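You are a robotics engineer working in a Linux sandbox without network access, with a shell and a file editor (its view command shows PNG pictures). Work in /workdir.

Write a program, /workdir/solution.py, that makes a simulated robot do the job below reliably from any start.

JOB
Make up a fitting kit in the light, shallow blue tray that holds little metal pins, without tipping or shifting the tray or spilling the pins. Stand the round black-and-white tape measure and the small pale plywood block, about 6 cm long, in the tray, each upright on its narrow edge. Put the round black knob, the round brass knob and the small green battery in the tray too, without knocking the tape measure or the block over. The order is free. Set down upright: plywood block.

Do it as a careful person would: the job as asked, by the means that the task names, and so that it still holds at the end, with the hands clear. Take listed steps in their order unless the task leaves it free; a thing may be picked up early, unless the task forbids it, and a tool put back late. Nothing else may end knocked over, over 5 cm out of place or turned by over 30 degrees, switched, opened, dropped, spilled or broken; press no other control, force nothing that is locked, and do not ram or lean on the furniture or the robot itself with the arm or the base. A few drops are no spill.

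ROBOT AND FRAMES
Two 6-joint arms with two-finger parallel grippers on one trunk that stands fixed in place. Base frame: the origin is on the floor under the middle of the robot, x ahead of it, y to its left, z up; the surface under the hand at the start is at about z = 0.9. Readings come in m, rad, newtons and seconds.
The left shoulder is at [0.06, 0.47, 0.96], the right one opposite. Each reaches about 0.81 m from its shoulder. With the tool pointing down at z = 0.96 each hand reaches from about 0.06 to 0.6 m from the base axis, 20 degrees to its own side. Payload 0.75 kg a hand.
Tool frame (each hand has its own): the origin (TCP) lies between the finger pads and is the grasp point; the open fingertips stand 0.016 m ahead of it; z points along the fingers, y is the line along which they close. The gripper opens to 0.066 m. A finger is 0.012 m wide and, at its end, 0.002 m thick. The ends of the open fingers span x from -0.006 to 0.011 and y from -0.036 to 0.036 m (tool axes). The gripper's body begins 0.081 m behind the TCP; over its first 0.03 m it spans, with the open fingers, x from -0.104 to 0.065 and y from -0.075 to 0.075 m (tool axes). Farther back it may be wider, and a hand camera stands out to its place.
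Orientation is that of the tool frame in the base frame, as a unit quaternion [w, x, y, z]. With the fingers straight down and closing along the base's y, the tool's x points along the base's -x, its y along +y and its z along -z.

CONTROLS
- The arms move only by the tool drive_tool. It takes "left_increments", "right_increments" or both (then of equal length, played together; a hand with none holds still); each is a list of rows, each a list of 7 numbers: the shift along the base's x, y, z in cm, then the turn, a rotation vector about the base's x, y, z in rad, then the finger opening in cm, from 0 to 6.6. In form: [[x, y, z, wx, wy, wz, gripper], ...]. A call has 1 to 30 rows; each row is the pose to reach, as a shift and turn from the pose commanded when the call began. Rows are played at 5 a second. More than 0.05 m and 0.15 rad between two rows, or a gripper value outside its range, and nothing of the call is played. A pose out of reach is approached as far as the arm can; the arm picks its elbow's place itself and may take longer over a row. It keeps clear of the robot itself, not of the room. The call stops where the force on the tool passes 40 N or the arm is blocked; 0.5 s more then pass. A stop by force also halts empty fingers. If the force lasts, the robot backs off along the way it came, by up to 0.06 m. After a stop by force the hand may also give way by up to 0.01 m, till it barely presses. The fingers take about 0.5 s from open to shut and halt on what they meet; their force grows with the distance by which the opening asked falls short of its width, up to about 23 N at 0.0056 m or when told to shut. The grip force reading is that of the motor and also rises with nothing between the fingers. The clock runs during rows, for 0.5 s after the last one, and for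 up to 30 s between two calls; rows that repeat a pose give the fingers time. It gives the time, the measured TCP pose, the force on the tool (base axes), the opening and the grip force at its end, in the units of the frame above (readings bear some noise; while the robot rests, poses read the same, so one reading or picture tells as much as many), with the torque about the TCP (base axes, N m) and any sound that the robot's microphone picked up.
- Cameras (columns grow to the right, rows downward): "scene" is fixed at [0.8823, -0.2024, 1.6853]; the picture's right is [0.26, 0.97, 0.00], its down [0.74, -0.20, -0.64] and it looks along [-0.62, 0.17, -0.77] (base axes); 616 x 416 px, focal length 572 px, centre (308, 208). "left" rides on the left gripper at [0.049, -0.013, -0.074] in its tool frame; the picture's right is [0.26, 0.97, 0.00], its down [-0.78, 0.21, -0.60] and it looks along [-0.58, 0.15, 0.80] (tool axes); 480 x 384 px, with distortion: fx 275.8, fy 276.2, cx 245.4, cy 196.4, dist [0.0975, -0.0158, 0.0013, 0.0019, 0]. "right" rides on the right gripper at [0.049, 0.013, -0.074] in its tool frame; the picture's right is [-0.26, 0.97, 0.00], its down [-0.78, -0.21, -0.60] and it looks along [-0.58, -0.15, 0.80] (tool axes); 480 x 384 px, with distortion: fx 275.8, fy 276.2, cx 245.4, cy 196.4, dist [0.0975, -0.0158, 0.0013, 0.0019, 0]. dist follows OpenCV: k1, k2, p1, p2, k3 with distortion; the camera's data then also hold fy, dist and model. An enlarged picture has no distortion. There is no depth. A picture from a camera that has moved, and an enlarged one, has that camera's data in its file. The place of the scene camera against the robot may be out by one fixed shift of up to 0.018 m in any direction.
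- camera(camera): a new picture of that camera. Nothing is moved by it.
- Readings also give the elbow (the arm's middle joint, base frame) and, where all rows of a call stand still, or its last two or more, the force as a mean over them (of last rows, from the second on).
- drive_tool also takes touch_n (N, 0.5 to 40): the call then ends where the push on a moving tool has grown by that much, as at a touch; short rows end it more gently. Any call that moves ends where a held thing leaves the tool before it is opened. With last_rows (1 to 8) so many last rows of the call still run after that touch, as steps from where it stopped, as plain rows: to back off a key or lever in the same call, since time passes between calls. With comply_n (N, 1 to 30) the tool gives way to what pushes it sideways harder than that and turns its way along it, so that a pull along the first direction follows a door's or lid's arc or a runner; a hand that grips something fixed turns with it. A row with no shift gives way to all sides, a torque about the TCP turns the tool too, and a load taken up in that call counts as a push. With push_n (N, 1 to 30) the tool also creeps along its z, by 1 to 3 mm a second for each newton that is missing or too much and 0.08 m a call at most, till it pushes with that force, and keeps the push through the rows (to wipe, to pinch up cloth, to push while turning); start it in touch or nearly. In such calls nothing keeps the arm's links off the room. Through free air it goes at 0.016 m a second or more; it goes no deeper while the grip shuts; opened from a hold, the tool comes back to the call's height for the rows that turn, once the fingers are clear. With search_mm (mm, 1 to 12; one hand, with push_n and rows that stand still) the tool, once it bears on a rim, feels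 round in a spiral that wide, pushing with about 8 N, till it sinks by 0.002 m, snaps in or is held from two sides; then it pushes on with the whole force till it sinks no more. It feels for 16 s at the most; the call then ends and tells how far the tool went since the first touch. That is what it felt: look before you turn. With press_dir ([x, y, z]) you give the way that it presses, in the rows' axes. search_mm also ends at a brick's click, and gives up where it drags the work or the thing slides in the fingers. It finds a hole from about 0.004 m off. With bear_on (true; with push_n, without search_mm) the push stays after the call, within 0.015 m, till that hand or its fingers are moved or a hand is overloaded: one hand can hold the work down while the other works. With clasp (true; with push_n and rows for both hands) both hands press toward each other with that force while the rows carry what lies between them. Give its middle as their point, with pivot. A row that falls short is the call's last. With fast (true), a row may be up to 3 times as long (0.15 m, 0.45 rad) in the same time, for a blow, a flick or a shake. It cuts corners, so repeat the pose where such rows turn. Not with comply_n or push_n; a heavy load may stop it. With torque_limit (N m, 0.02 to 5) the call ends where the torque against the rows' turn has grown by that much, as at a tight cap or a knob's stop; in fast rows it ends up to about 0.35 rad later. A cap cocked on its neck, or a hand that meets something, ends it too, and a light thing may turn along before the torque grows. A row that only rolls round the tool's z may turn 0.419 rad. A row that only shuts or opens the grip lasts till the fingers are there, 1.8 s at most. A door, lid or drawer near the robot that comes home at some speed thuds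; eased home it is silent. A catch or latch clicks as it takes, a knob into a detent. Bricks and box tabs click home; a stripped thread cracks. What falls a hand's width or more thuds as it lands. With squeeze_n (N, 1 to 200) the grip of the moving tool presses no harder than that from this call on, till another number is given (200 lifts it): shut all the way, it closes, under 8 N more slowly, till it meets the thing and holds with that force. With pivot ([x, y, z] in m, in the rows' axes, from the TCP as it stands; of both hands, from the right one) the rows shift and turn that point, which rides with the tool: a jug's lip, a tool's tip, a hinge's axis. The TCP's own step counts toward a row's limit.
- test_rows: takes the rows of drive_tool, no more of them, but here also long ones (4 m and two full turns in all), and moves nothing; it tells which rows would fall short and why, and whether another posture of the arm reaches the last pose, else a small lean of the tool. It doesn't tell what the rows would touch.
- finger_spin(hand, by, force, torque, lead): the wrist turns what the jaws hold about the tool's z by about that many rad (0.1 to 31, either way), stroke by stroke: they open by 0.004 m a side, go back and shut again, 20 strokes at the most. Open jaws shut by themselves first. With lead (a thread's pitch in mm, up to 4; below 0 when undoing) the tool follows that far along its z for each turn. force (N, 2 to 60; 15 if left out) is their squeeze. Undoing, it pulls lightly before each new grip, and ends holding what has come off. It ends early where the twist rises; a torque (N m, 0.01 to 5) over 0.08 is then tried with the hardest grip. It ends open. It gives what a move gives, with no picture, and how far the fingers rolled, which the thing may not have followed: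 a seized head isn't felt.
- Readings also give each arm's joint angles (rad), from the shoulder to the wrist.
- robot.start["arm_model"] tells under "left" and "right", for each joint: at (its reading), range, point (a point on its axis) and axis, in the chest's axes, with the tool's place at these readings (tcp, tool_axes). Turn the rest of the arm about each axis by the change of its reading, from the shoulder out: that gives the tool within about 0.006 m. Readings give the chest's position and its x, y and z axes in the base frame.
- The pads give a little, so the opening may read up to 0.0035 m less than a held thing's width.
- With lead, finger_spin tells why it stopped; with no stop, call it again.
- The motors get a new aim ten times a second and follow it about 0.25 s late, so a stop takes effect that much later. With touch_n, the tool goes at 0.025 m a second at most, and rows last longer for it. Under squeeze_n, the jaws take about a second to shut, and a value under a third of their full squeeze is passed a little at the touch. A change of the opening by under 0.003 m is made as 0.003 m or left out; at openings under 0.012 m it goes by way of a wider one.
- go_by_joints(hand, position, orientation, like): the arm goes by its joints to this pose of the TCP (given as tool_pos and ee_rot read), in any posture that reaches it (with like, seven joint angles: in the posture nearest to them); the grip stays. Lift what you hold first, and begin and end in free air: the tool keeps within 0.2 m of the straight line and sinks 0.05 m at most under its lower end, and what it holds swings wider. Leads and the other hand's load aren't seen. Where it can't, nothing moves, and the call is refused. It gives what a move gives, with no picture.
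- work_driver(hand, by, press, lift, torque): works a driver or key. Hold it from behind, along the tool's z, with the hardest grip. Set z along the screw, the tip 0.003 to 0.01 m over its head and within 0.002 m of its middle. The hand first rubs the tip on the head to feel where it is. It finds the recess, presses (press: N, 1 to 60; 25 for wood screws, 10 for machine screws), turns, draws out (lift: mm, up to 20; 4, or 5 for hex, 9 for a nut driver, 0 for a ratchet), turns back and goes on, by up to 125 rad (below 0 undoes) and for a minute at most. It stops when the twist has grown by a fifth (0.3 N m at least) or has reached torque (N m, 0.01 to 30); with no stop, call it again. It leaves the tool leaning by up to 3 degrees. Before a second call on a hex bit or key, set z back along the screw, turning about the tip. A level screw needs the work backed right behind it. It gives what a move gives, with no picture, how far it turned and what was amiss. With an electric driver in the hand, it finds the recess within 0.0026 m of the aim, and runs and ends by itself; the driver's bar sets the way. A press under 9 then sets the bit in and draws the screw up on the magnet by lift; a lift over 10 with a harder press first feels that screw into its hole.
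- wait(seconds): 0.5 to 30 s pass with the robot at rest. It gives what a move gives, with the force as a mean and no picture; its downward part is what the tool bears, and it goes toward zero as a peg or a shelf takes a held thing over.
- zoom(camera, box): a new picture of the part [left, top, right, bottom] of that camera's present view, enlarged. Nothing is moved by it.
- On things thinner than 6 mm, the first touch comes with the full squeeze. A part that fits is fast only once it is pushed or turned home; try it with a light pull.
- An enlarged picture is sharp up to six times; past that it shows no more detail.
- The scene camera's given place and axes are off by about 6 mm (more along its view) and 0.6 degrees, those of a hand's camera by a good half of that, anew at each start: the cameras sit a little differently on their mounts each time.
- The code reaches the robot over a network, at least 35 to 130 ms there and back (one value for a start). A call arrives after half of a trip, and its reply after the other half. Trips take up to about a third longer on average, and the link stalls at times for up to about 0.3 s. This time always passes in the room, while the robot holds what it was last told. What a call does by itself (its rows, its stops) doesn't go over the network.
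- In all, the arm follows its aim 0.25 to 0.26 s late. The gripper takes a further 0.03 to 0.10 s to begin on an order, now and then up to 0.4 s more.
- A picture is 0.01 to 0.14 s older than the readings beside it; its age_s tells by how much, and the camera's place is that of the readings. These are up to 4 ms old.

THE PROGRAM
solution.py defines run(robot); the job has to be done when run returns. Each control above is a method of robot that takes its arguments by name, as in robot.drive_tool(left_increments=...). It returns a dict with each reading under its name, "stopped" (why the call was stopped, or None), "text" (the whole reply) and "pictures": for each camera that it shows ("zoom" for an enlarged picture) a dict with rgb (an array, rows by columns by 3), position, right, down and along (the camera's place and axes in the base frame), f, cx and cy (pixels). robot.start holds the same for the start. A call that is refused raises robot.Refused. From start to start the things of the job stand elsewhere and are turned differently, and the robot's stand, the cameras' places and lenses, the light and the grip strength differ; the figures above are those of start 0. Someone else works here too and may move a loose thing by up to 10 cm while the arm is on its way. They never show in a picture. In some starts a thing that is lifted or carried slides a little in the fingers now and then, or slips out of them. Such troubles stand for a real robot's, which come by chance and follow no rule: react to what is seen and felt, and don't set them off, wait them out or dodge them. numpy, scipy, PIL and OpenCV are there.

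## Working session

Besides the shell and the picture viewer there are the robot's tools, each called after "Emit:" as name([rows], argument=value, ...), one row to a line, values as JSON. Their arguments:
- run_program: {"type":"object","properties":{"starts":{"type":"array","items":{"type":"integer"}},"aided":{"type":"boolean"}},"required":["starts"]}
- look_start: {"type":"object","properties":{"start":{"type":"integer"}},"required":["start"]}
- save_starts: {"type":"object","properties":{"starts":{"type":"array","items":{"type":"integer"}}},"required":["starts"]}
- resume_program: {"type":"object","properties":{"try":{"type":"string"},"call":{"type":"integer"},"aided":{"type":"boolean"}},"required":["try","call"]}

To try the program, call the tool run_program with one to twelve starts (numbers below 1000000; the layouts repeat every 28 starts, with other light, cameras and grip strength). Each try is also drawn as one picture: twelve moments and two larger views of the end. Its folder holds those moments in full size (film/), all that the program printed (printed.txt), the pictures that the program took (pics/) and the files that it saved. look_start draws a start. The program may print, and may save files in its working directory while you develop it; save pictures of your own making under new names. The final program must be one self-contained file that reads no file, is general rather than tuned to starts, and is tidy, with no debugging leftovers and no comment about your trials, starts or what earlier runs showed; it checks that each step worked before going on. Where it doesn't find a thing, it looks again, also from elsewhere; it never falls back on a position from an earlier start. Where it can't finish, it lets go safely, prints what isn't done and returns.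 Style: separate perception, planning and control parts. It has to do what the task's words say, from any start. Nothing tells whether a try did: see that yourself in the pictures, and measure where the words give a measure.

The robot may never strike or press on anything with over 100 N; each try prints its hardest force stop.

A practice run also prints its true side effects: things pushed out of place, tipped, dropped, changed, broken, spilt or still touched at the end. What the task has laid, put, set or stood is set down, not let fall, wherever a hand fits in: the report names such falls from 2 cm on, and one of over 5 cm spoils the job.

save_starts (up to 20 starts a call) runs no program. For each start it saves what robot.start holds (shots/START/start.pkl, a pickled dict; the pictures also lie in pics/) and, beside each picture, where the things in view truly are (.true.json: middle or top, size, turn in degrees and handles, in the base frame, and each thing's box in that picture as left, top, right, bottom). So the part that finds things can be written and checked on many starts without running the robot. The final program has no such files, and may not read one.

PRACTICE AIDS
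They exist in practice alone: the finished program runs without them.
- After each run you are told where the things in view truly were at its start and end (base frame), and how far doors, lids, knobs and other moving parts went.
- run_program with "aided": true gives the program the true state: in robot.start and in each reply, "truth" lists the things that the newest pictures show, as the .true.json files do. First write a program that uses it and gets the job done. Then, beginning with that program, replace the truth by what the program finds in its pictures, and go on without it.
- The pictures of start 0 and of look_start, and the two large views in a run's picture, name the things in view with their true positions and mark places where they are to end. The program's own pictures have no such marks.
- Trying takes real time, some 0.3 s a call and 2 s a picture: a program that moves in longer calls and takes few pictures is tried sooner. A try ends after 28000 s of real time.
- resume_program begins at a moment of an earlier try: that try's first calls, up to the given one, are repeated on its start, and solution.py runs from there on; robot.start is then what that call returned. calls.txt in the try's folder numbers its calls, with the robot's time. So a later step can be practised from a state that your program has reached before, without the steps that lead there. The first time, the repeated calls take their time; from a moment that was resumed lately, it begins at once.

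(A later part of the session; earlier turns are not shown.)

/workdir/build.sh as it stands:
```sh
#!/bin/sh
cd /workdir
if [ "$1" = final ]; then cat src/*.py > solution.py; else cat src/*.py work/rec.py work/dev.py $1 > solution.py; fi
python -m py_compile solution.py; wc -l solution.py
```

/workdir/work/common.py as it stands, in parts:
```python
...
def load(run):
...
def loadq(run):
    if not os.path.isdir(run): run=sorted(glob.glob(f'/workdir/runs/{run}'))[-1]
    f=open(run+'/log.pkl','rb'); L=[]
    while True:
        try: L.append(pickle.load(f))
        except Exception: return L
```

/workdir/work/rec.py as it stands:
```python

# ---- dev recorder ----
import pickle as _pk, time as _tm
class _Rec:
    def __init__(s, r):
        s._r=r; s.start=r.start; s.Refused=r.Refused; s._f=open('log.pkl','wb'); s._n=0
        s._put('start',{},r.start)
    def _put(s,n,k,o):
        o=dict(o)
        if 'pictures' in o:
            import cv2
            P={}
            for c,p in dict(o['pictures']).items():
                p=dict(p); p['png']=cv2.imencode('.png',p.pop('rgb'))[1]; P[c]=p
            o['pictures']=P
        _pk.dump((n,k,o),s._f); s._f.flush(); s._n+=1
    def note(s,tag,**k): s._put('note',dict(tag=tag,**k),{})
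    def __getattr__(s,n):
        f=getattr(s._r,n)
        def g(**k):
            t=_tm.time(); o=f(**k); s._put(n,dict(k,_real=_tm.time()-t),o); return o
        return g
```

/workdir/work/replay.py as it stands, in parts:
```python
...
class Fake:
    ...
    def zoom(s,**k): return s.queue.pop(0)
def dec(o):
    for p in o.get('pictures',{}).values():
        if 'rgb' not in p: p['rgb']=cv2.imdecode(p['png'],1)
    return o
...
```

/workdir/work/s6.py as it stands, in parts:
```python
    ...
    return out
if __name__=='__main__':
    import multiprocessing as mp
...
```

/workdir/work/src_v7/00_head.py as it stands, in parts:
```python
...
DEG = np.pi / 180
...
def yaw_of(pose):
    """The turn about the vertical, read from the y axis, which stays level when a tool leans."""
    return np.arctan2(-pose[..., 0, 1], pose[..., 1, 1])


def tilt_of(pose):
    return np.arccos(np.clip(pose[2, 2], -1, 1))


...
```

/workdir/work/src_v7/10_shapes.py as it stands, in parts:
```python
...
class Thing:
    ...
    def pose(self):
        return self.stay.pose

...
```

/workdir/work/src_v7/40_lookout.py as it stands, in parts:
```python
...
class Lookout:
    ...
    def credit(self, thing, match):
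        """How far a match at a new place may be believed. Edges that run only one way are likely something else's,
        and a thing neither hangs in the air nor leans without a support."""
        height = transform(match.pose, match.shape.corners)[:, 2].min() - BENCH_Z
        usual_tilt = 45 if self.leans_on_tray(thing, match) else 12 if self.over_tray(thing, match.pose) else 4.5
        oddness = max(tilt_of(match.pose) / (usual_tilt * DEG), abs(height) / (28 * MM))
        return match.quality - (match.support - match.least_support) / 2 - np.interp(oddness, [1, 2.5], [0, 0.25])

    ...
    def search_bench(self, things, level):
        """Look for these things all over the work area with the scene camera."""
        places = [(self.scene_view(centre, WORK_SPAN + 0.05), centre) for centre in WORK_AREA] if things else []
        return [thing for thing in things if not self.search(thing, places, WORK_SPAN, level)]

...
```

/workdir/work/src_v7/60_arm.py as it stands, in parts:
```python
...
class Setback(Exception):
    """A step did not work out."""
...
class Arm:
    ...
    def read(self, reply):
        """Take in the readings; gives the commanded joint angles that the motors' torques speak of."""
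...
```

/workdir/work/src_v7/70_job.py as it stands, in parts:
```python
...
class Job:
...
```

```bash
cd /workdir && cat > work/first.py <<'E'

_run1=run
def run(robot):
    f=Job.carry_out
    def g(s,t):
        f(s,t); raise Setback("dev stop")
    Job.carry_out=g
    _run1(robot)
E
./build.sh work/first.py; cat work/lib.py | head -40; sed -n 1,140p src/30_survey.py
```

```text
2028 solution.py
import glob as _g
for _f in sorted(_g.glob('/workdir/src/*.py')): exec(compile(open(_f).read(),_f,'exec'))
from common import loadq,load,sheet,start,truth,allstarts
import pickle,glob,time,sys,os
np.set_printoptions(linewidth=220,suppress=True,precision=1)
def given(p): return make_pose(p['position'],Rotation.from_matrix(np.c_[p['right'],p['down'],p['along']]).as_matrix())
def toolpose(o,h): w,x,y,z=o[h+'_ee_rot']; return make_pose(o[h+'_tool_pos'],Rotation.from_quat([x,y,z,w]).as_matrix())
NAMES={'hardware tray':'tray','tape measure':'tape measure','black knob':'black knob','cabinet knob':'brass knob','plywood sample':'plywood block','fresh battery':'battery'}
def tpose(t): return make_pose([*t['centre'][:2],t['foot_top_z'][0]],turn_about(2,(t['yaw']+(90 if t['name']=='plywood sample' else 0))*DEG))
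def truths(o): return {NAMES[t['name']]:tpose(t) for t in o.get('truth',[]) if t['name'] in NAMES and 'centre' in t}
def draw(view,items,k=1):
    im=np.clip(view.image*[190,178,165],0,255).astype(np.uint8)
    if k!=1: im=cv2.resize(im,None,fx=k,fy=k,interpolation=cv2.INTER_CUBIC)
    for sh,P,c in items:
        for u in view.outline(sh,P,samples=90).pixels: cv2.circle(im,tuple(((u+.5)*k-.5).round().astype(int)),0 if k==1 else 1,c,-1)
    return im
def bench(p):
    x=p['rgb'][::2,::2].reshape(-1,3).astype(float); x=x[(x[:,0]>x[:,2])&(x[:,2]>.65*x[:,0])]; l=x.sum(1); a,b=np.percentile(l,[60,90]); return np.median(x[(l>=a)&(l<=b)],0)
def pair(w):
    return finger_pair(w)
def dview(d):
    v=View(dict(d['pic'],rgb=cv2.imdecode(d['png'],1)),d['bc'],d['pose'])
    if 'mount' in d: v.fixtures=[(pair(d['w']),d['pose']@inverse(d['mount']))]
    return v
SH={'tray':tray_shape(),'tape measure':tape_shape(),'black knob':knob_shape('black'),'brass knob':knob_shape('brass'),'plywood block':block_shape(),'battery':battery_shape()}


# ======================================================================================
# Perception, part 2: one least-squares estimate from all sightings.
# The unknowns are the things' poses, the scene camera's error and, for each arm, the
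# offsets of its joint readings, a shift of its base and a twist of its tool.
# ======================================================================================

@dataclass(eq=False)
class Stay:
    """A thing's pose for as long as nothing moves it, and what was expected of it beforehand."""
    pose: np.ndarray
    expected: np.ndarray
    spread: np.ndarray
    confirmed: bool = False
    misses: int = 0  # how often it has failed to show there


@dataclass(eq=False)
class Sighting:
    source: tuple
    stay: Stay
    in_camera: np.ndarray
    weight: np.ndarray


def camera_pose_of(picture):
    axes = np.c_[picture["right"], picture["down"], picture["along"]]
    return make_pose(picture["position"], Rotation.from_matrix(axes).as_matrix())


def match_doubt(view, match):
    """The covariance of a match's twist, with an allowance for outlines that are slightly off."""
    ray, share = match.pose[:3, 3] - view.eye, 0.4 * MM / match.shape.radius
    allowance = block_diag(np.outer(ray, ray) * share ** 2 + np.eye(3) * (0.4 * MM) ** 2, np.eye(3) * share ** 2)
    return np.linalg.inv(match.information + np.eye(6)) + allowance


class Survey:
    SCENE_SPREAD = [9, 9, 9, 7, 7, 7]  # mm and mrad
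    ARM_SPREAD = [20, 9, 12, 60, 35, 48, 5, 5, 4, 1, 1, 2, 4, 4, 1]
    SLOTS = {"scene": slice(0, 6), "left": slice(6, 21), "right": slice(21, 36)}

    def __init__(self, start):
        self.kinematics = {hand: Kinematics(start, hand) for hand in HANDS}
        self.scene_pose = camera_pose_of(start["pictures"]["scene"])
        self.errors = np.zeros(36)
        self.prior = np.diag((np.array(self.SCENE_SPREAD + 2 * self.ARM_SPREAD) * 1e-3) ** -2)
        self.mounts = {}
        for hand, kinematics in self.kinematics.items():
            tool = kinematics.forward(kinematics.from_reading(start[f"{hand}_joint angles"]))
            self.mounts[hand] = inverse(tool) @ camera_pose_of(start["pictures"][hand])
            working = make_pose(kinematics.shoulder * [1, 0.4, 1] + [0.35, 0, 0.05], tool_axes(0, 0))
            tip = self.slopes((hand, kinematics.solve(working)), working[:3, 3])[:3]
            self.prior += tip.T @ tip / (5 * MM) ** 2  # the errors turn the hand much more than they shift its tip
        self.stays, self.sightings = [], []
        self.covariance = np.linalg.inv(self.prior)

    def tool_pose(self, hand, joints):
        """Where the tool truly is at these joint readings."""
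        error = self.errors[self.SLOTS[hand]]
        return shifted(self.kinematics[hand].forward(joints + error[:6]), error[6:9]) @ twisted(np.eye(4), error[9:])

    def joints_for(self, hand, poses):
        """The joint readings at which the tool truly is at these poses."""
        error = self.errors[self.SLOTS[hand]]
        return self.kinematics[hand].solve(shifted(poses @ inverse(twisted(np.eye(4), error[9:])), -error[6:9])) - error[:6]

    def slack(self, hand, poses):
        return self.kinematics[hand].slack(self.joints_for(hand, poses))

    def bend(self, hand, poses):
        return self.kinematics[hand].bend(self.joints_for(hand, poses))

    def camera_pose(self, source):
        camera, joints = source
        if camera == "scene":
            return twisted(self.scene_pose, self.errors[:6])
        return self.tool_pose(camera, joints) @ self.mounts[camera]

    def slopes(self, source, point):
        """How each error twists something at the point that is fixed to this camera."""
        camera, joints = source
        slopes = np.zeros((6, len(self.errors)))
        if camera == "scene":
            slopes[:, :6] = lever(point - self.scene_pose[:3, 3])
        else:
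            tool, points, axes = self.kinematics[camera].chain(joints + self.errors[self.SLOTS[camera]][:6])
            slopes[:, self.SLOTS[camera]] = np.c_[np.c_[np.cross(axes, point - points), axes].T, np.eye(6, 3),
                                                  lever(point - tool[:3, 3]) @ np.kron(np.eye(2), tool[:3, :3])]
        return slopes

    def misfit_slopes(self, source, stay):
        own = np.zeros((6, 6 * len(self.stays)))
        own[:, 6 * self.stays.index(stay):][:, :6] = -np.eye(6)
        return np.c_[self.slopes(source, stay.pose[:3, 3]), own]

    def doubt(self, source, stay):
        """The covariance of the twist by which the stay may seem off to this camera."""
        slopes = self.misfit_slopes(source, stay)
        return slopes @ self.covariance @ slopes.T

    def begin_stay(self, pose, spread):
        self.stays.append(Stay(pose, pose, np.array(spread)))
        self.covariance = block_diag(self.covariance, np.diag(np.square(spread)))
        return self.stays[-1]

    def add(self, view, stay, match):
        """Take in a match, in place of any that the same picture gave before."""
        self.sightings = [old for old in self.sightings if old.source is not view.source or old.stay is not stay]
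        self.sightings.append(Sighting(view.source, stay, inverse(view.pose) @ match.pose, np.linalg.inv(match_doubt(view, match))))
        for attempt in range(8):
            if self.improve(trusted=self.sightings[-1] if attempt < 2 else None) < 1e-4 and attempt > 1:
                break
        view.pose, stay.confirmed = self.camera_pose(view.source), True

    def improve(self, trusted):
        """One Gauss-Newton step in which sightings that fit badly, but for the trusted one, count less."""
        normal = block_diag(self.prior, *(np.diag(stay.spread ** -2.0) for stay in self.stays))
        gradient = normal @ np.concatenate([self.errors, *(twist_between(stay.expected, stay.pose) for stay in self.stays)])
        for sighting in self.sightings:
            misfit = twist_between(sighting.stay.pose, self.camera_pose(sighting.source) @ sighting.in_camera)
            weight = sighting.weight / (1 if sighting is trusted else 1 + (misfit @ sighting.weight @ misfit / 20) ** 1.5)
            slopes = self.misfit_slopes(sighting.source, sighting.stay)
            used = np.flatnonzero(slopes.any(0))
            normal[np.ix_(used, used)] += slopes[:, used].T @ weight @ slopes[:, used]
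            gradient += slopes.T @ weight @ misfit
        self.covariance = np.linalg.inv(normal)
        step = -self.covariance @ gradient
        self.errors += step[:len(self.errors)]
        for stay, twist in zip(self.stays, step[len(self.errors):].reshape(-1, 6)):
            stay.pose = twisted(stay.pose, twist)
        return np.abs(step).max()
```

Emit:
run_program(starts=[324], aided=true)

```text
start 324: the program ran to its end; ended at 165 s after 108 calls; force stops 0; side effects: none; picture: runs/023_start324/film.png
truly, at the start (base frame, m): tape measure middle [0.583, -0.267, 0.933], turned 91.0 degrees; hardware tray top [0.52, 0.048, 0.903], turned -108.0 degrees; plywood sample middle [0.544, 0.238, 0.925], turned -27.0 degrees; fresh battery middle [0.567, 0.355, 0.908], turned -125.0 degrees; hardware tray middle [0.52, 0.048, 0.917], turned -106.0 degrees; black knob middle [0.519, -0.232, 0.916], turned 89.0 degrees; cabinet knob middle [0.416, -0.237, 0.916], turned -113.0 degrees; shelf pin middle [0.47, 0.034, 0.906], turned -90.0 degrees; shelf pin middle [0.481, 0.067, 0.906], turned -92.0 degrees; shelf pin middle [0.459, 0.001, 0.906], turned -80.0 degrees; shelf pin middle [0.492, 0.1, 0.906], turned -113.0 degrees; shelf pin middle [0.503, 0.132, 0.906], turned -131.0 degrees; shelf pin middle [0.497, 0.025, 0.906], turned -83.0 degrees; shelf pin middle [0.508, 0.058, 0.906], turned -82.0 degrees; shelf pin middle [0.486, -0.007, 0.906], turned -107.0 degrees; shelf pin middle [0.518, 0.091, 0.906], turned -134.0 degrees
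truly, at the end (base frame, m): tape measure middle [0.583, -0.267, 0.933], turned 91.0 degrees; hardware tray top [0.52, 0.048, 0.903], turned -108.0 degrees; plywood sample middle [0.544, 0.238, 0.925], turned -27.0 degrees; fresh battery middle [0.524, 0.103, 0.916], turned 174.0 degrees; hardware tray middle [0.52, 0.048, 0.917], turned -106.0 degrees; black knob middle [0.519, -0.232, 0.916], turned 89.0 degrees; cabinet knob middle [0.416, -0.237, 0.916], turned -113.0 degrees; face frame rail middle [0.56, -0.675, 0.909], turned -90.0 degrees; face frame rail middle [0.56, -0.75, 0.909], turned -90.0 degrees
Setback: dev stop.
Not done: tape measure, plywood block, battery, brass knob, black knob.
real 233 cpu 44
```

```bash
cd /workdir && ./build.sh final && cd work && cat > r1.py <<'E'
from replay import *
L=loadq('../runs/023_start324')
n=-1
for name,k,o in L:
    n+=name!='note'
    if name=='note' and k['tag']=='search': e=k['est']; print(n,'search',k['name'],k['ok'],e and (e[0],(e[1][:3,3]*1000),round(yaw_of(e[1])/DEG),round(tilt_of(e[1])/DEG,1)))
    if name=='note' and k['tag']=='confirm' and k['name']=='plywood block': print(n,'confirm',k['cam'],k['ok'])
    if name=='note' and k['tag']=='track': e=k['est'].get('plywood block'); print(n,'track',e and (e[0],(e[1][:3,3]*1000),round(yaw_of(e[1])/DEG),round(tilt_of(e[1])/DEG,1)),k['errors'][:6]*1000)
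    if name=='note' and k['tag']=='transfer': print(n,'transfer',k['name'])
E
python r1.py; head -62 ../runs/022_start324/calls.txt | tr '\n' ';'; echo; head -62 ../runs/023_start324/calls.txt | tr '\n' ';'; ls ../runs/022_start324/pics/*.png | head -62 | xargs -n1 basename | tr '\n' ' '
```

```text
1972 solution.py
13 search tray True (0, array([510.1,  50.8, 900. ]), 73, np.float64(0.2))
17 search tape measure True (0, array([ 576.1, -263. ,  900. ]), 91, np.float64(0.2))
18 search plywood block True (0, array([539. , 242.5, 900. ]), 63, np.float64(0.1))
19 search battery True (0, array([563.2, 359.6, 900. ]), 54, np.float64(0.0))
20 search brass knob True (0, array([ 409.1, -233.2,  900. ]), 1, np.float64(0.0))
21 search black knob True (0, array([ 512.1, -229.1,  900. ]), 0, np.float64(0.0))
56 confirm scene True
56 confirm None None
59 track (0, array([548. , 237.7, 900. ]), 63, np.float64(0.3)) [10.2 -3.1 -1.3 11.   0.6  4. ]
62 transfer battery
68 confirm scene True
68 confirm left True
71 track (0, array([548.4, 237.4, 900.1]), 63, np.float64(0.2)) [ 9.9 -3.7 -0.7 11.9 -0.2  4.2]
91 confirm scene True
91 confirm left None
93 track (0, array([548.6, 237.5, 900.1]), 63, np.float64(0.3)) [ 9.5 -3.8  0.3 12.2 -1.4  4.2]
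1 4.8 s drive_tool;2 7.0 s drive_tool;3 7.2 s zoom;4 7.3 s zoom;5 7.4 s zoom;6 7.5 s zoom;7 7.6 s zoom;8 7.7 s zoom;9 7.7 s zoom;10 7.8 s zoom;11 7.9 s zoom;12 8.0 s zoom;13 8.5 s zoom;14 11.6 s zoom;15 11.9 s zoom;16 12.3 s zoom;17 12.6 s zoom;18 15.2 s zoom;19 16.2 s zoom;20 17.2 s zoom;21 20.7 s zoom;22 25.8 s drive_tool;23 25.9 s camera;24 26.0 s zoom;25 31.3 s drive_tool;26 31.4 s camera;27 31.6 s zoom;28 33.9 s drive_tool;29 33.9 s camera;30 34.0 s zoom;31 36.5 s drive_tool;32 36.6 s camera;33 36.8 s zoom;34 40.0 s drive_tool;35 40.1 s camera;36 40.2 s zoom;37 45.9 s drive_tool;38 51.3 s drive_tool;39 51.4 s camera;40 51.5 s zoom;41 54.2 s drive_tool;42 54.3 s camera;43 54.6 s zoom;44 58.1 s drive_tool;45 58.2 s camera;46 58.3 s zoom;47 61.2 s drive_tool;48 61.3 s camera;49 61.4 s zoom;50 63.7 s drive_tool;51 63.8 s camera;52 63.9 s zoom;53 69.6 s drive_tool;54 69.7 s zoom;55 69.9 s zoom;56 70.1 s zoom;57 70.4 s zoom;58 70.5 s zoom;59 70.6 s zoom;60 70.8 s zoom;61 71.1 s zoom;62 71.4 s zoom;
1 4.8 s drive_tool;2 7.0 s drive_tool;3 7.2 s zoom;4 7.3 s zoom;5 7.4 s zoom;6 7.5 s zoom;7 7.6 s zoom;8 7.7 s zoom;9 7.8 s zoom;10 7.9 s zoom;11 8.0 s zoom;12 8.0 s zoom;13 8.5 s zoom;14 11.6 s zoom;15 11.9 s zoom;16 12.3 s zoom;17 12.6 s zoom;18 15.2 s zoom;19 16.2 s zoom;20 17.3 s zoom;21 20.7 s zoom;22 25.9 s drive_tool;23 25.9 s camera;24 26.0 s zoom;25 31.3 s drive_tool;26 31.4 s camera;27 31.6 s zoom;28 35.1 s drive_tool;29 35.2 s camera;30 35.3 s zoom;31 38.0 s drive_tool;32 38.1 s camera;33 38.3 s zoom;34 41.9 s drive_tool;35 41.9 s camera;36 42.0 s zoom;37 47.2 s drive_tool;38 52.6 s drive_tool;39 52.7 s camera;40 52.8 s zoom;41 56.4 s drive_tool;42 56.4 s camera;43 56.5 s zoom;44 58.9 s drive_tool;45 59.0 s camera;46 59.3 s zoom;47 61.6 s drive_tool;48 61.6 s camera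;49 61.8 s zoom;50 64.2 s drive_tool;51 64.2 s camera;52 64.3 s zoom;53 69.6 s drive_tool;54 69.6 s zoom;55 69.8 s zoom;56 70.0 s zoom;57 70.1 s zoom;58 70.2 s zoom;59 70.4 s zoom;60 70.6 s zoom;61 70.8 s zoom;62 71.1 s zoom;000_left.png 000_right.png 000_scene.png 004_zoom.png 005_zoom.png 006_zoom.png 007_zoom.png 008_zoom.png 009_zoom.png 010_zoom.png 011_zoom.png 012_zoom.png 013_zoom.png 014_zoom.png 015_zoom.png 016_zoom.png 017_zoom.png 019_zoom.png 020_zoom.png 021_zoom.png 022_zoom.png 023_zoom.png 027_left.png 028_zoom.png 031_left.png 032_zoom.png 034_left.png 035_zoom.png 038_left.png 039_zoom.png 041_left.png 042_zoom.png 047_right.png 048_zoom.png 050_right.png 051_zoom.png 054_right.png 055_zoom.png 057_right.png 058_zoom.png 061_right.png 062_zoom.png 065_zoom.png 066_zoom.png 067_zoom.png 068_zoom.png 069_zoom.png 070_zoom.png 071_zoom.png 072_zoom.png 073_zoom.png 076_left.png 077_zoom.png 078_zoom.png 079_zoom.png 080_zoom.png 081_zoom.png 082_zoom.png 084_left.png 085_zoom.png 086_zoom.png 088_zoom.png 
```

```bash
cd /workdir/work && cat ../runs/022_start324/pics/020_zoom.json; echo; cat > r2.py <<'E'
from replay import *
import json
from PIL import Image
def pic(run,n):
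    d=json.load(open(f'{run}/pics/{n}.json')); d['rgb']=np.array(Image.open(f'{run}/pics/{n}.png').convert('RGB')); return d
if __name__=='__main__':
    L=loadq('../runs/023_start324'); run='../runs/022_start324'
    st=dec(L[0][2])
    for c in ('scene','left','right'): st['pictures'][c]['rgb']=pic(run,'000_'+c)['rgb']
    r=Fake(st); job=Job(r); lk=job.lookout
    drives=[o for n,k,o in L if n=='drive_tool']
    for a in job.arms.values(): a.read(drives[1])
    names=sorted(os.path.basename(p)[:-4] for p in glob.glob(run+'/pics/*zoom.png'))
    r.queue=[{'pictures':{'zoom':pic(run,n)}} for n in names[:19]]
    ex=Lookout.examine
    def g(s,t,f,hv,d):
        o=ex(s,t,f,hv,d)
        print(t.name,'find stance',t.stances.index(f.shape),f.pose[:3,3]*1000,round(yaw_of(f.pose)/DEG),'tilt',round(tilt_of(f.pose)/DEG,1),'credit %.2f'%s.credit(t,f),'->','%.2f'%o[0],[(m.pose[:3,3]*1000,round(yaw_of(m.pose)/DEG),round(tilt_of(m.pose)/DEG,1),round(m.support,2)) for v,m in o[1]])
        return o
    Lookout.examine=g
    print([t.name for t in lk.search_bench([lk.tray,*lk.things],True)])
    for t in lk.things: print(t.name,t.stances.index(t.shape),t.pose[:3,3]*1000,round(yaw_of(t.pose)/DEG))
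E
python r2.py
```

```text
{"position": [1.22, 0.1167, 1.5652], "right": [-0.2146, 0.9767, 0.0], "down": [0.5471, 0.1202, -0.8284], "along": [-0.8091, -0.1778, -0.5602], "f": 2717.2, "cx": -506.2, "cy": -319.6, "age_s": 0.116}
tray find stance 0 [512.5  45.  900.8] 74 tilt 1.1 credit 1.00 -> 1.00 [(array([513.7,  45.1, 901.9]), 73, np.float64(1.0), np.float64(1.0))]
tape measure find stance 0 [ 572.2 -264.7  898.6] 91 tilt 2.0 credit 0.98 -> 0.85 [(array([ 572.1, -265.2,  898.7]), 91, np.float64(2.0), np.float64(0.87))]
tape measure find stance 0 [ 572.9 -265.2  899.9] -89 tilt 3.3 credit 0.70 -> 0.00 []
tape measure find stance 0 [ 568.2 -263.1  894.1] -111 tilt 3.2 credit 0.41 -> 0.00 []
tape measure find stance 0 [ 570.3 -261.3  900.2] 68 tilt 0.7 credit 0.33 -> 0.84 [(array([ 572.8, -264.8,  899.4]), 91, np.float64(2.2), np.float64(0.86))]
plywood block find stance 0 [531.8 244.  895.5] 63 tilt 3.0 credit 0.93 -> 0.98 [(array([533. , 243.8, 895.5]), 63, np.float64(1.7), np.float64(0.99))]
battery find stance 0 [560.8 360.7 897.1] 54 tilt 1.0 credit 0.99 -> 1.00 [(array([561.2, 360.5, 897.6]), 54, np.float64(0.7), np.float64(1.0))]
brass knob find stance 0 [ 405.2 -234.8  896.4] 1 tilt 0.2 credit 0.96 -> 0.98 [(array([ 401.8, -236.3,  893.6]), 1, np.float64(0.1), np.float64(0.99))]
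black knob find stance 0 [ 510.  -230.2  897.6] 2 tilt 0.2 credit 0.95 -> 0.96 [(array([ 506.7, -231.7,  894.7]), -1, np.float64(0.1), np.float64(0.97))]
[]
tape measure 0 [ 575.6 -264.6  900. ] 91
plywood block 0 [538.  242.1 900. ] 63
battery 0 [562.7 359.3 900. ] 54
brass knob 0 [ 408.7 -233.5  900. ] 1
black knob 0 [ 512.  -229.1  900. ] -1
```

```bash
cd /workdir && cat src/50_plan.py
```

```text
# ======================================================================================
# Planning, part 1: clearances, grips and paths.
# Everything on the bench counts as a column, so a pose that is clear can be left straight up.
# Choices are ranked by a cost in which 1 is a slight risk and NO_GO or more rules them out.
# ======================================================================================

NO_GO = 100.0
STOPOVER_COST = 1.5
REARRANGING_COST = 20.0
CLUTTER_HEIGHT = 24 * MM  # of the boards and other flat things that lie about
TALLEST = 70 * MM
HEADROOM = 22 * MM  # under a load, which may slide down in the fingers
HOVER = RIM_HEIGHT + 15 * MM
SIDE_PLAY = 5 * MM  # between each open finger and the thing
LEANS = np.arange(-35, 56, 5) * DEG
STRETCHED = 0.75  # with less bend (rad) in the elbow, the arm is hard to steer


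def risk(gap):
    return np.where(gap > 1 * MM, 8 * np.exp(-np.abs(gap) / (2.5 * MM)), NO_GO - gap / MM)


def least_gap(beside, above):
    return np.where((beside > 0) & (above > 0), np.sqrt(beside ** 2 + above ** 2), np.maximum(beside, above)).min(-1)


def gap_to_thing(points, shape, pose):
    local = (points - pose[..., None, :3, 3]) @ pose[..., :3, :3]
    return least_gap(shape.flat_distance(local), local[..., 2] - shape.high[2])


def gap_to_tray(points, tray_pose, inside):
    margin = tray_margin(tray_pose, points)
    return least_gap(margin if inside else -margin - WALL, points[..., 2] - BENCH_Z - RIM_HEIGHT)


BODY_POINTS = 42


def hand_points(hand, opening):
    """Points that outline the hand in the tool's frame: first the body's, then the fingers'."""
    rail, _, camera, housing = ((part.corners.min(0), part.corners.max(0)) for part in HAND_BODIES[hand].parts)
    body = [grid(*map(np.linspace, high, low, counts))
            for (low, high), counts in ((rail, (3, 7, 1)), (camera, (2, 3, 2)), (housing, (3, 3, 1)))]
    blade = finger_pair(opening).parts[2].corners
    finger = np.vstack([*(np.linspace(blade[k], blade[k + 4], 11 if k % 2 else 5) for k in range(4)),
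                        grid([30 * MM], [opening / 2, opening / 2 + 24 * MM], [-32 * MM])])
    return np.vstack([*body, finger, finger * [1, -1, 1]])


@dataclass(eq=False)
class Grip:
    """A way to hold a shape: the tool's pose and the open hand's outline, both in the shape's frame."""
    hand: str
    shape: Shape
    pose: np.ndarray
    points: np.ndarray
    width: float
    cost: float

    @property
    def opening(self):
        return min(self.width + 2 * SIDE_PLAY, FULL_OPENING)

    @property
    def from_above(self):
        return self.pose[2, 2] < -0.55

    def backed_off(self, share=1.0):
        """The tool's pose drawn back along the fingers; at a share of 1 they are well above the thing."""
        distance = (self.shape.high[2] - self.pose[2, 3] + 34 * MM) / max(-self.pose[2, 2], 0.7)
        return shifted(self.pose, -self.pose[:3, 2] * distance * share)

    @property
    def swept(self):
        """The hand's outline on its way in along the fingers."""
        return np.vstack([self.points + (self.backed_off(share) - self.pose)[:3, 3] for share in (0, 0.3, 0.65, 1)])

    def moved(self, pose):
        return replace(self, pose=pose @ self.pose, points=transform(pose, self.points))


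@cache
def grips_on(shape):
    """Grips that close level across the shape, with every lean about the line of closing.
    Unless the hand leans so far that it needs the height, they go deep, which leaves the thing room to slide."""
    grips = []
    for quarter in {ROUND: [0], 1: [0, 2], 2: [0, 1, 2, 3]}[shape.symmetry]:
        across = 1 - quarter % 2
        width, hold = 2 * shape.high[across], shape.hold * (np.arange(3) != across)
        if width < FULL_OPENING - 5 * MM:
            for hand in HANDS:
                points = hand_points(hand, min(width + 2 * SIDE_PLAY, FULL_OPENING))
                for lean, axes in zip(LEANS, tool_axes(quarter * np.pi / 2, LEANS)):
                    depth = np.interp(lean, [35 * DEG, 45 * DEG], [7 * MM, 0])
                    hold[2] = max(shape.hold[2] - depth, 14 * MM, shape.high[2] - 24 * MM)
                    pose = make_pose(hold - axes @ PAD, axes)
                    cost = 0.8 * (lean - 5 * DEG) ** 2 + max(width - 40 * MM, 0) / (8 * MM)
                    grips.append(Grip(hand, shape, pose, transform(pose, points), width, cost))
    return grips


def resting_pose(thing):
    """The thing's pose, made level unless it is plainly tilted."""
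    if tilt_of(thing.pose) > 10 * DEG:
        return thing.pose
    axes = turn_about(2, yaw_of(thing.pose))
    return make_pose(transform(thing.pose, thing.shape.hold[None])[0] - axes @ thing.shape.hold, axes)


def plan_path(survey, hand, start, goal, points, obstacles, least_height):
    """Tool poses that lead from above the start to above the goal, as low as the obstacles allow.
    The tool goes straight if it can; else the wrist swings about the shoulder, on one of several arcs."""
    kinematics, ends = survey.kinematics[hand], np.array([start, goal])
    wrists = ends[:, :3, 3] - ends[:, :3, 2] * kinematics.hand - kinematics.shoulder
    yaws = bearing(wrists) + wrapped(yaw_of(ends) - bearing(wrists))
    leans = turn_about(2, -yaws) @ ends[:, :3, :3]
    shares, radii, bearings, heights, yaws = np.linspace(*np.c_[[0, 1], length(wrists[:, :2]), bearing(wrists), ends[:, 2, 3], yaws], 61).T
    axes = turn_about(2, yaws) @ [rotation(share * rotation_vector(leans[1] @ leans[0].T)) @ leans[0] for share in shares]
    line = np.linspace(*ends[:, :2, 3], len(shares))
    arcs = [(radii + bulge * MM * np.sin(np.pi * shares))[:, None] * np.c_[np.cos(bearings), np.sin(bearings)]
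            + kinematics.shoulder[:2] + axes[:, :2, 2] * kinematics.hand for bulge in (0, -30, 30, -60, 60, -100, 100, -150)]
    for height, beside, above in ((least_height, 18 * MM, HEADROOM), (RIM_HEIGHT, 14 * MM, 17 * MM), (RIM_HEIGHT, 4 * MM, 10 * MM)):
        paths = []
        for track in (line, *((line + arc) / 2 for arc in arcs[:5]), *arcs):
            poses = make_pose(np.c_[track, heights], axes)
            swept = transform(poses, points)
            ground = np.full(swept.shape[:2], BENCH_Z + height)
            for thing in obstacles:
                over = thing.shape.flat_distance(transform(inverse(level_pose(thing.middle, yaw_of(thing.pose))), swept)) < beside
                ground[over] = np.maximum(ground[over], transform(thing.pose, thing.shape.corners)[:, 2].max())
            needed = ndimage.maximum_filter1d(heights + np.maximum(ground + above - swept[..., 2], 0).max(1), 3)
            poses[:, 2, 3] = np.minimum(np.maximum.accumulate(needed), np.maximum.accumulate(needed[::-1])[::-1])
            joints = survey.joints_for(hand, poses)
            if kinematics.slack(joints).min() > -0.06 and np.abs(np.diff(joints, axis=0)).max() < 0.4:
                stretch = np.maximum(STRETCHED - kinematics.bend(joints), 0).mean()
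                paths.append((poses[:, 2, 3].max() + 0.25 * length(track - line).max() + 0.2 * stretch, poses))
        if paths:
            return min(paths, key=lambda path: path[0])[1]
    return None


def viewing_poses(survey, hand, target):
    """Tool poses within reach, well above the bench, from which the target shows between the open fingers."""
    eye = survey.mounts[hand][:3, 3]
    sight = np.array([12, 0, 16]) * MM - eye
    turns, leans, distances = grid(np.arange(-75, 76, 15) * DEG, np.arange(-20, 36, 7) * DEG, np.arange(0.22, 0.37, 0.03)).T
    axes = tool_axes(bearing(target - survey.kinematics[hand].shoulder) + turns, leans)
    poses = make_pose(target - (axes @ (eye + distances[:, None] * sight / length(sight))[..., None])[..., 0], axes)
    easy = (survey.slack(hand, poses) > 0.1) & (survey.bend(hand, poses) > STRETCHED)
    return poses[easy & (poses[:, 2, 3] > BENCH_Z + 0.125) & (poses[:, 0, 3] > 0.22)]


def most_telling(survey, hand, poses, tray, pins):
    """The viewing pose that would tell most about the arm's errors and about the unseen part of the tray's floor."""
    unseen = pins.cells[::4, ::4][pins.seen[::4, ::4] == 0]
    worths = []
    for pose, joints in zip(poses, survey.joints_for(hand, poses)):
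        eye = transform(inverse(tray.pose) @ pose, survey.mounts[hand][None, :3, 3])[0]
        noise = np.repeat([1 * MM, 0.4 * DEG], 3) * (length(eye) / 0.25) ** 2
        doubt = survey.doubt((hand, joints), tray.stay) / np.outer(noise, noise)
        worths.append(np.linalg.slogdet(np.eye(6) + doubt)[1] + 0.01 * (TRAY_WALLS.entry(eye, unseen) > 1).sum())
    return poses[np.argmax(worths)]


# ======================================================================================
# Planning, part 2: where in the tray each thing goes, in which grip and in what order.
# ======================================================================================

@dataclass(eq=False)
class Transfer:
    """One pick and place. The grip refers to `frame`, a pose within the thing's frame as it rests now."""
    thing: Thing
    frame: np.ndarray
    grip: Grip
    target: np.ndarray
    into_tray: bool

    @property
    def source(self):
        return resting_pose(self.thing) @ self.frame


class Spots:
    """Ways to set one thing down: for each a grip, a pose, a cost, the outline of hand and thing,
    and what each of the waiting things adds to the cost for as long as it stays where it is."""

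    def __init__(self, shape, grips, poses, costs, waiting):
        self.grips, self.poses, self.costs = grips, poses, costs
        outlines = np.array([np.vstack([grip.points, shape.ground_plan()]) for grip in grips_on(shape)])
        self.points = transform(poses, outlines[grips]).astype(np.float32)
        self.waiting_costs = {other: risk(gap_to_thing(self.points, other.shape, np.float32(other.pose))) for other in waiting}


@dataclass(eq=False)
class Step:
    """One thing's part in a layout, which is a list of steps in their order."""
    thing: Thing
    grip: Grip
    pose: np.ndarray
    cost: float


class LayoutSearch:
    """Looks for an order, and for each thing a grip and a pose in the tray, that all go together.
    A thing that has no place is left out."""

    def __init__(self, planner, things):
        self.planner, self.things, self.random = planner, things, planner.random
        self.fixed = [other for other in planner.lookout.resting() if other not in things]
        self.pick_costs = {thing: planner.pick_costs(thing) for thing in things}
        self.stopovers = {thing: planner.stopovers(thing, thing.shape) for thing in things}

    def total(self, layout):
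        return sum(step.cost for step in layout) + NO_GO * (len(self.things) - len(layout))

    def grip_costs(self, thing, later=()):
        """What it costs to get the thing into each grip, at once or after a stopover, while the later things still wait."""
        counted = [True] + [other in self.fixed or other in later for other in self.planner.lookout.resting(thing)]
        return np.minimum(self.pick_costs[thing][counted].sum(0).min(1), [cost for cost, _ in self.stopovers[thing]])

    def transfer_for(self, step):
        """The transfer that takes this step, or the stopover that has to come before it."""
        index = grips_on(step.thing.shape).index(step.grip)
        costs = self.pick_costs[step.thing].sum(0)[index]
        detour_cost, detour = self.stopovers[step.thing][index]
        if detour_cost < costs.min():
            return detour
        return Transfer(step.thing, step.thing.shape.like_turns[costs.argmin()], step.grip, step.pose, True)

    def spots(self, thing, poses, chance):
        grips, poses, costs = self.planner.spots_among(thing, poses, self.fixed, self.grip_costs(thing), chance)
        return Spots(thing.shape, grips, poses, costs, [other for other in self.things if other is not thing])

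    def improve(self, order, spots, chosen, chances):
        """Move each thing in turn to its best spot among the others, by less and less chance."""
        for chance in chances:
            layout = []
            for rank, thing in enumerate(order):
                own, later = spots[thing], [other for other in self.things if other not in order[:rank + 1]]
                costs = own.costs + self.grip_costs(thing, later)[own.grips] + sum(own.waiting_costs[other] for other in later)
                for step in layout:
                    costs += risk(gap_to_thing(own.points, step.thing.shape, np.float32(step.pose)))
                    costs += 0.15 * (step.thing.must_stand and not thing.must_stand)
                hindrance = sum(risk(gap_to_thing(spots[other].points[chosen[other]], thing.shape, np.float32(own.poses)))
                                for other in order[rank + 1:] if other in chosen)
                best = chosen[thing] = np.argmin(costs + hindrance - chance * self.random.gumbel(size=len(costs)))
                layout.append(Step(thing, grips_on(thing.shape)[own.grips[best]], own.poses[best], costs[best]))
        return layout

    def refined(self, layout, shift, turn):
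        spots = {step.thing: self.spots(step.thing, self.planner.scattered(step.pose, 150, shift, turn), 0.3) for step in layout}
        chosen = {step.thing: np.abs((spots[step.thing].poses - step.pose) * [1, 1, 1, 30]).sum((1, 2)).argmin()
                  for step in layout if len(spots[step.thing].costs)}
        return self.improve(list(chosen), spots, chosen, (0.1, 0, 0, 0))

    def best(self, earlier):
        """The earlier layout, adjusted, if it still serves; else the best of it and of many new drafts."""
        kept = self.refined(earlier, 4 * MM, 8 * DEG)
        if self.total(kept) < min(sum(step.cost for step in earlier) + 1, NO_GO):
            return kept
        spots = {}
        for thing in self.things:
            places = self.random.uniform(-1, 1, (20000, 3)) * [*(TRAY_HALF - 15 * MM), np.pi]
            poses = level_pose(np.c_[places[:, :2], np.full(len(places), FLOOR_HEIGHT)], places[:, 2])
            spots[thing] = self.spots(thing, self.planner.lookout.tray.pose @ poses, 1.0)
        things = [thing for thing in self.things if len(spots[thing].costs)]
        drafts = [self.improve(list(self.random.permutation(things)), spots, {}, (1.0, 0.4, 0, 0)) for _ in range(len(things) ** 3 + 2)]
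        for count, shift, turn in ((8, 7 * MM, 14 * DEG), (3, 4 * MM, 8 * DEG)):
            drafts = [self.refined(draft, shift, turn) for draft in sorted(drafts, key=self.total)[:count]]
        return min([kept, *drafts], key=self.total)


class Planner:
    def __init__(self, survey, lookout):
        self.survey, self.lookout = survey, lookout
        self.random = np.random.default_rng(0)
        self.layout = []

    def reach_cost(self, hand, poses):
        kinematics = self.survey.kinematics[hand]
        down, hovering = (self.survey.joints_for(hand, shifted(poses, height * UP)) for height in (0, HOVER))
        slack = np.minimum(kinematics.slack(down), kinematics.slack(hovering))
        stretch = np.interp(kinematics.bend(hovering), [0.3, 0.45, STRETCHED + 0.05], [3, 0.5, 0])
        return np.where(slack > 0, 1.5 * np.exp(-np.abs(slack) / 0.06) + stretch, NO_GO)

    def hand_cost(self, grip, poses, inside, obstacles):
        """The cost of having the open hand in this grip, for each of these poses of the thing."""
        costs = self.reach_cost(grip.hand, poses @ grip.pose)
        usable = costs < NO_GO
        points = transform(poses[usable], grip.points)
        costs[usable] += (risk(gap_to_tray(points, self.lookout.tray.pose, inside))
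                          + np.interp(points[:, :BODY_POINTS, 2].min(1) - BENCH_Z - CLUTTER_HEIGHT,
                                      np.array([-16, -15, 0, 4, 10]) * MM, [NO_GO, 12, 6, 1, 0])
                          + sum(risk(gap_to_thing(points, other.shape, other.pose)) for other in obstacles))
        return costs

    def pick_costs(self, thing):
        """For each grip and each turn at which the thing looks the same, the cost of picking it up:
        first by itself, and then what each of the other things adds to that."""
        obstacles = self.lookout.resting(thing)
        poses, inside = resting_pose(thing) @ thing.shape.like_turns, tray_margin(self.lookout.tray.pose, thing.middle) > 0
        costs = []
        for grip in grips_on(thing.shape):
            approach = transform(poses, grip.swept)
            twist = self.survey.joints_for(grip.hand, poses @ grip.pose)[:, 5]
            costs.append([self.hand_cost(grip, poses, inside, ()) + 0.03 * twist ** 2
                          + NO_GO * (self.survey.slack(grip.hand, poses @ grip.backed_off()) < 0),
                          *(risk(gap_to_thing(approach, other.shape, other.pose) - 2 * MM) for other in obstacles)])
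        return np.swapaxes(costs, 0, 1)

    def pin_room(self, shape, poses):
        """How far the shape's foot is from the nearest pin; negative if it covers one."""
        foot = shape.ground_plan(PIN_HEIGHT)
        return (self.lookout.pins.room(self.lookout.tray.pose, transform(poses, foot)) - depth_within(foot, foot)).min(-1)

    def footing_cost(self, thing, poses, obstacles):
        """The cost of the thing's resting at these poses in the tray. Only what can't topple may lie on pins."""
        shape = thing.shape
        points = transform(poses, shape.ground_plan())
        on_pins = NO_GO if thing.must_stand else 4.0 if shape.symmetry == ROUND or shape.high[2] > 2 * shape.high[1] else 0.7
        return (np.minimum(risk(self.pin_room(shape, poses) + 0.9 * MM), on_pins)
                + risk(tray_margin(self.lookout.tray.pose, points).min(-1))
                + sum(risk(gap_to_thing(points, other.shape, other.pose)) for other in obstacles))

    def luckiest(self, costs, count, chance):
        """The indices of about the cheapest, with a chance for others."""
        ranks = np.argsort(costs - chance * self.random.gumbel(size=len(costs)))[:count]
        return ranks[costs[ranks] < NO_GO]

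    def spots_among(self, thing, poses, obstacles, grip_costs, chance):
        """The grips, poses and costs of about the best ways to set the thing down at one of these poses."""
        footing = self.footing_cost(thing, poses, obstacles)
        kept = self.luckiest(footing, 900, 2 * chance)
        grips = np.flatnonzero(grip_costs < NO_GO)
        costs = np.array([footing[kept] + grip.cost + self.hand_cost(grip, poses[kept], True, obstacles)
                          for grip in np.array(grips_on(thing.shape))[grips]]).reshape(len(grips), len(kept))
        rows, columns = np.divmod(self.luckiest((costs + grip_costs[grips, None]).ravel(), 900, chance), max(len(kept), 1))
        return grips[rows], poses[kept[columns]], costs[rows, columns]

    def scattered(self, pose, count, shift, turn):
        """The level pose itself, and others around it."""
        steps = self.random.normal(size=(count, 3)) * self.random.random((count, 1)) * (np.arange(count) > 0)[:, None]
        return level_pose(pose[:3, 3] + steps * [shift, shift, 0], yaw_of(pose) + steps[:, 2] * turn)

    def bench_places(self, thing, shape):
        """Poses on the free bench, among the places where things have stood or nearer the robot, and their costs."""
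        lookout = self.lookout
        known = np.vstack([transform(lookout.tray.pose, TRAY_WALLS.corners), *(stay.pose[:3, 3] for stay in self.survey.stays)])
        known = np.vstack([known, known - [0.1, 0, 0]])
        places = self.random.uniform([*known[:, :2].min(0), BENCH_Z], [*known[:, :2].max(0), BENCH_Z], (8000, 3))
        places = places[depth_within(known, places) > 0]
        poses = level_pose(places, self.random.uniform(-np.pi, np.pi, len(places)))
        points = transform(poses, shape.ground_plan())
        room = np.maximum(lookout.bench.room(np.eye(4), points), 25 * MM - thing.shape.flat_distance(transform(inverse(thing.pose), points)))
        costs = (risk(room.min(-1) / 2 - 3 * MM) + risk(gap_to_tray(points, lookout.tray.pose, False) / 3)
                 + sum(risk(gap_to_thing(points, other.shape, other.pose) / 3) for other in lookout.resting(thing))
                 + 2 * length(places - thing.middle) + 2 * length(places - lookout.tray.middle) + 2 * length(places[:, :2]))
        kept = self.luckiest(costs, 600, 0.5)
        return poses[kept], costs[kept]

    def stopovers(self, thing, shape):
        """For each grip on the shape: the cost of getting the thing into it by way of a free place on the bench,
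        and the transfer to that place. If the shape is the upright stance of a thing that lies, this stands it up."""
        others, (poses, costs) = self.lookout.resting(thing), self.bench_places(thing, shape)
        frame = np.eye(4) if shape is thing.shape else thing.shape.upright
        firsts, arrivals = [], []
        for grip, picks in zip(grips_on(thing.shape), self.pick_costs(thing).sum(0)):
            grip = replace(grip.moved(inverse(frame)), shape=shape)
            if picks.min() < NO_GO and grip.from_above:
                firsts.append((thing.shape.like_turns[picks.argmin()] @ frame, grip))
                arrivals.append(STOPOVER_COST + costs + picks.min() + grip.cost + self.hand_cost(grip, poses, False, others))
        if not np.size(arrivals):
            return [(NO_GO, None)] * len(grips_on(shape))
        options = []
        for grip in grips_on(shape):
            totals = arrivals + self.hand_cost(replace(grip, points=grip.swept), poses, False, others)
            first, place = np.unravel_index(totals.argmin(), totals.shape)
            options.append((totals.min(), Transfer(thing, *firsts[first], poses[place], False)))
        return options

    def standing_up(self, thing):
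        """The transfer that stands a fallen thing up on the bench, or else one that lays it where that can be done."""
        lying = [option for option, grip in zip(self.stopovers(thing, thing.shape), grips_on(thing.shape))
                 if grip.moved(inverse(thing.shape.upright)).from_above]
        for options in (self.stopovers(thing, thing.stances[0]), lying):
            cost, transfer = min(options, key=lambda option: option[0], default=(NO_GO, None))
            if cost < NO_GO:
                return transfer
        return None

    def lay_out(self, things, surcharge):
        """The cost of the best layout for these things, that layout, and the transfer with which it begins."""
        search = LayoutSearch(self, things)
        layout = search.best([step for step in self.layout if step.thing in things])
        return search.total(layout) + surcharge, layout, search.transfer_for(layout[0]) if layout else None

    def next_transfer(self, things, placed):
        """What to do next toward having these things in the tray; None if nothing can be done for any.
        One of the placed things is moved again if it takes the room that another needs."""
        things, placed = ([thing for thing in group if grips_on(thing.shape)] for group in (things, placed))
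        fallen = [thing for thing in things if thing.must_stand and thing.shape is not thing.stances[0]]
        for thing in fallen:
            if transfer := self.standing_up(thing):
                return transfer
        things = [thing for thing in things if thing not in fallen]
        plans = [self.lay_out(things, 0)]
        if plans[0][0] > REARRANGING_COST:
            plans += [self.lay_out([*things, again], REARRANGING_COST) for again in placed]
        _, self.layout, transfer = min(plans, key=lambda plan: plan[0])
        return transfer

    def landing(self, transfer, load_pose):
        """The tool's pose for setting the load down at or near the target, as it sits in the fingers now:
        level if the arm can manage that, else on an edge. None if it can't be done there."""
        grip, others = transfer.grip, self.lookout.resting()
        poses = self.scattered(transfer.target, 200, 4 * MM, 6 * DEG)
        costs = length(poses[:, :3, 3] - transfer.target[:3, 3]) / (4 * MM) + np.abs(wrapped(yaw_of(poses) - yaw_of(poses[0]))) / (8 * DEG)
        if transfer.into_tray:
            costs += self.footing_cost(transfer.thing, poses, others)
            poses[:, 2, 3] += PIN_HEIGHT * (self.pin_room(grip.shape, poses) < 0.5 * MM)
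        else:
            costs += sum(risk(gap_to_thing(transform(poses, grip.shape.ground_plan()), other.shape, other.pose)) for other in others)
        slide = inverse(grip.pose @ load_pose)
        options = []
        for swing in np.linspace(0, 1, 5)[:, None] * rotation_vector(slide[:3, :3].T):
            tilt = make_pose(-(grip.shape.corners @ rotation(swing)[2]).min() * UP, rotation(swing))
            held = grip.moved(tilt @ slide)
            held = held.moved(make_pose(max(1.5 * MM - held.points[:, 2].min(), 0) * UP))
            totals = costs + (length(swing) / (6 * DEG)) ** 2 + self.hand_cost(held, poses, transfer.into_tray, others)
            options.append((totals.min(), poses[totals.argmin()] @ held.pose))
        cost, pose = min(options, key=lambda option: option[0])
        return pose if cost < NO_GO else None
```

```bash
cd /workdir && python - <<'E'
from PIL import Image, ImageDraw
d='runs/022_start324/pics/'
names=['027_left','031_left','034_left','038_left','041_left','047_right','050_right','054_right','057_right','061_right','065_zoom','066_zoom','067_zoom','068_zoom','069_zoom']
W,H=300,240
sheet=Image.new('RGB',(W*5,H*3))
for i,n in enumerate(names):
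    im=Image.open(d+n+'.png').convert('RGB'); im.thumbnail((W,H))
    ImageDraw.Draw(im).text((3,3),n,fill=(255,255,0))
    sheet.paste(im,((i%5)*W,(i//5)*H))
sheet.save('work/a.png')
E
```

```text
(no output)
```

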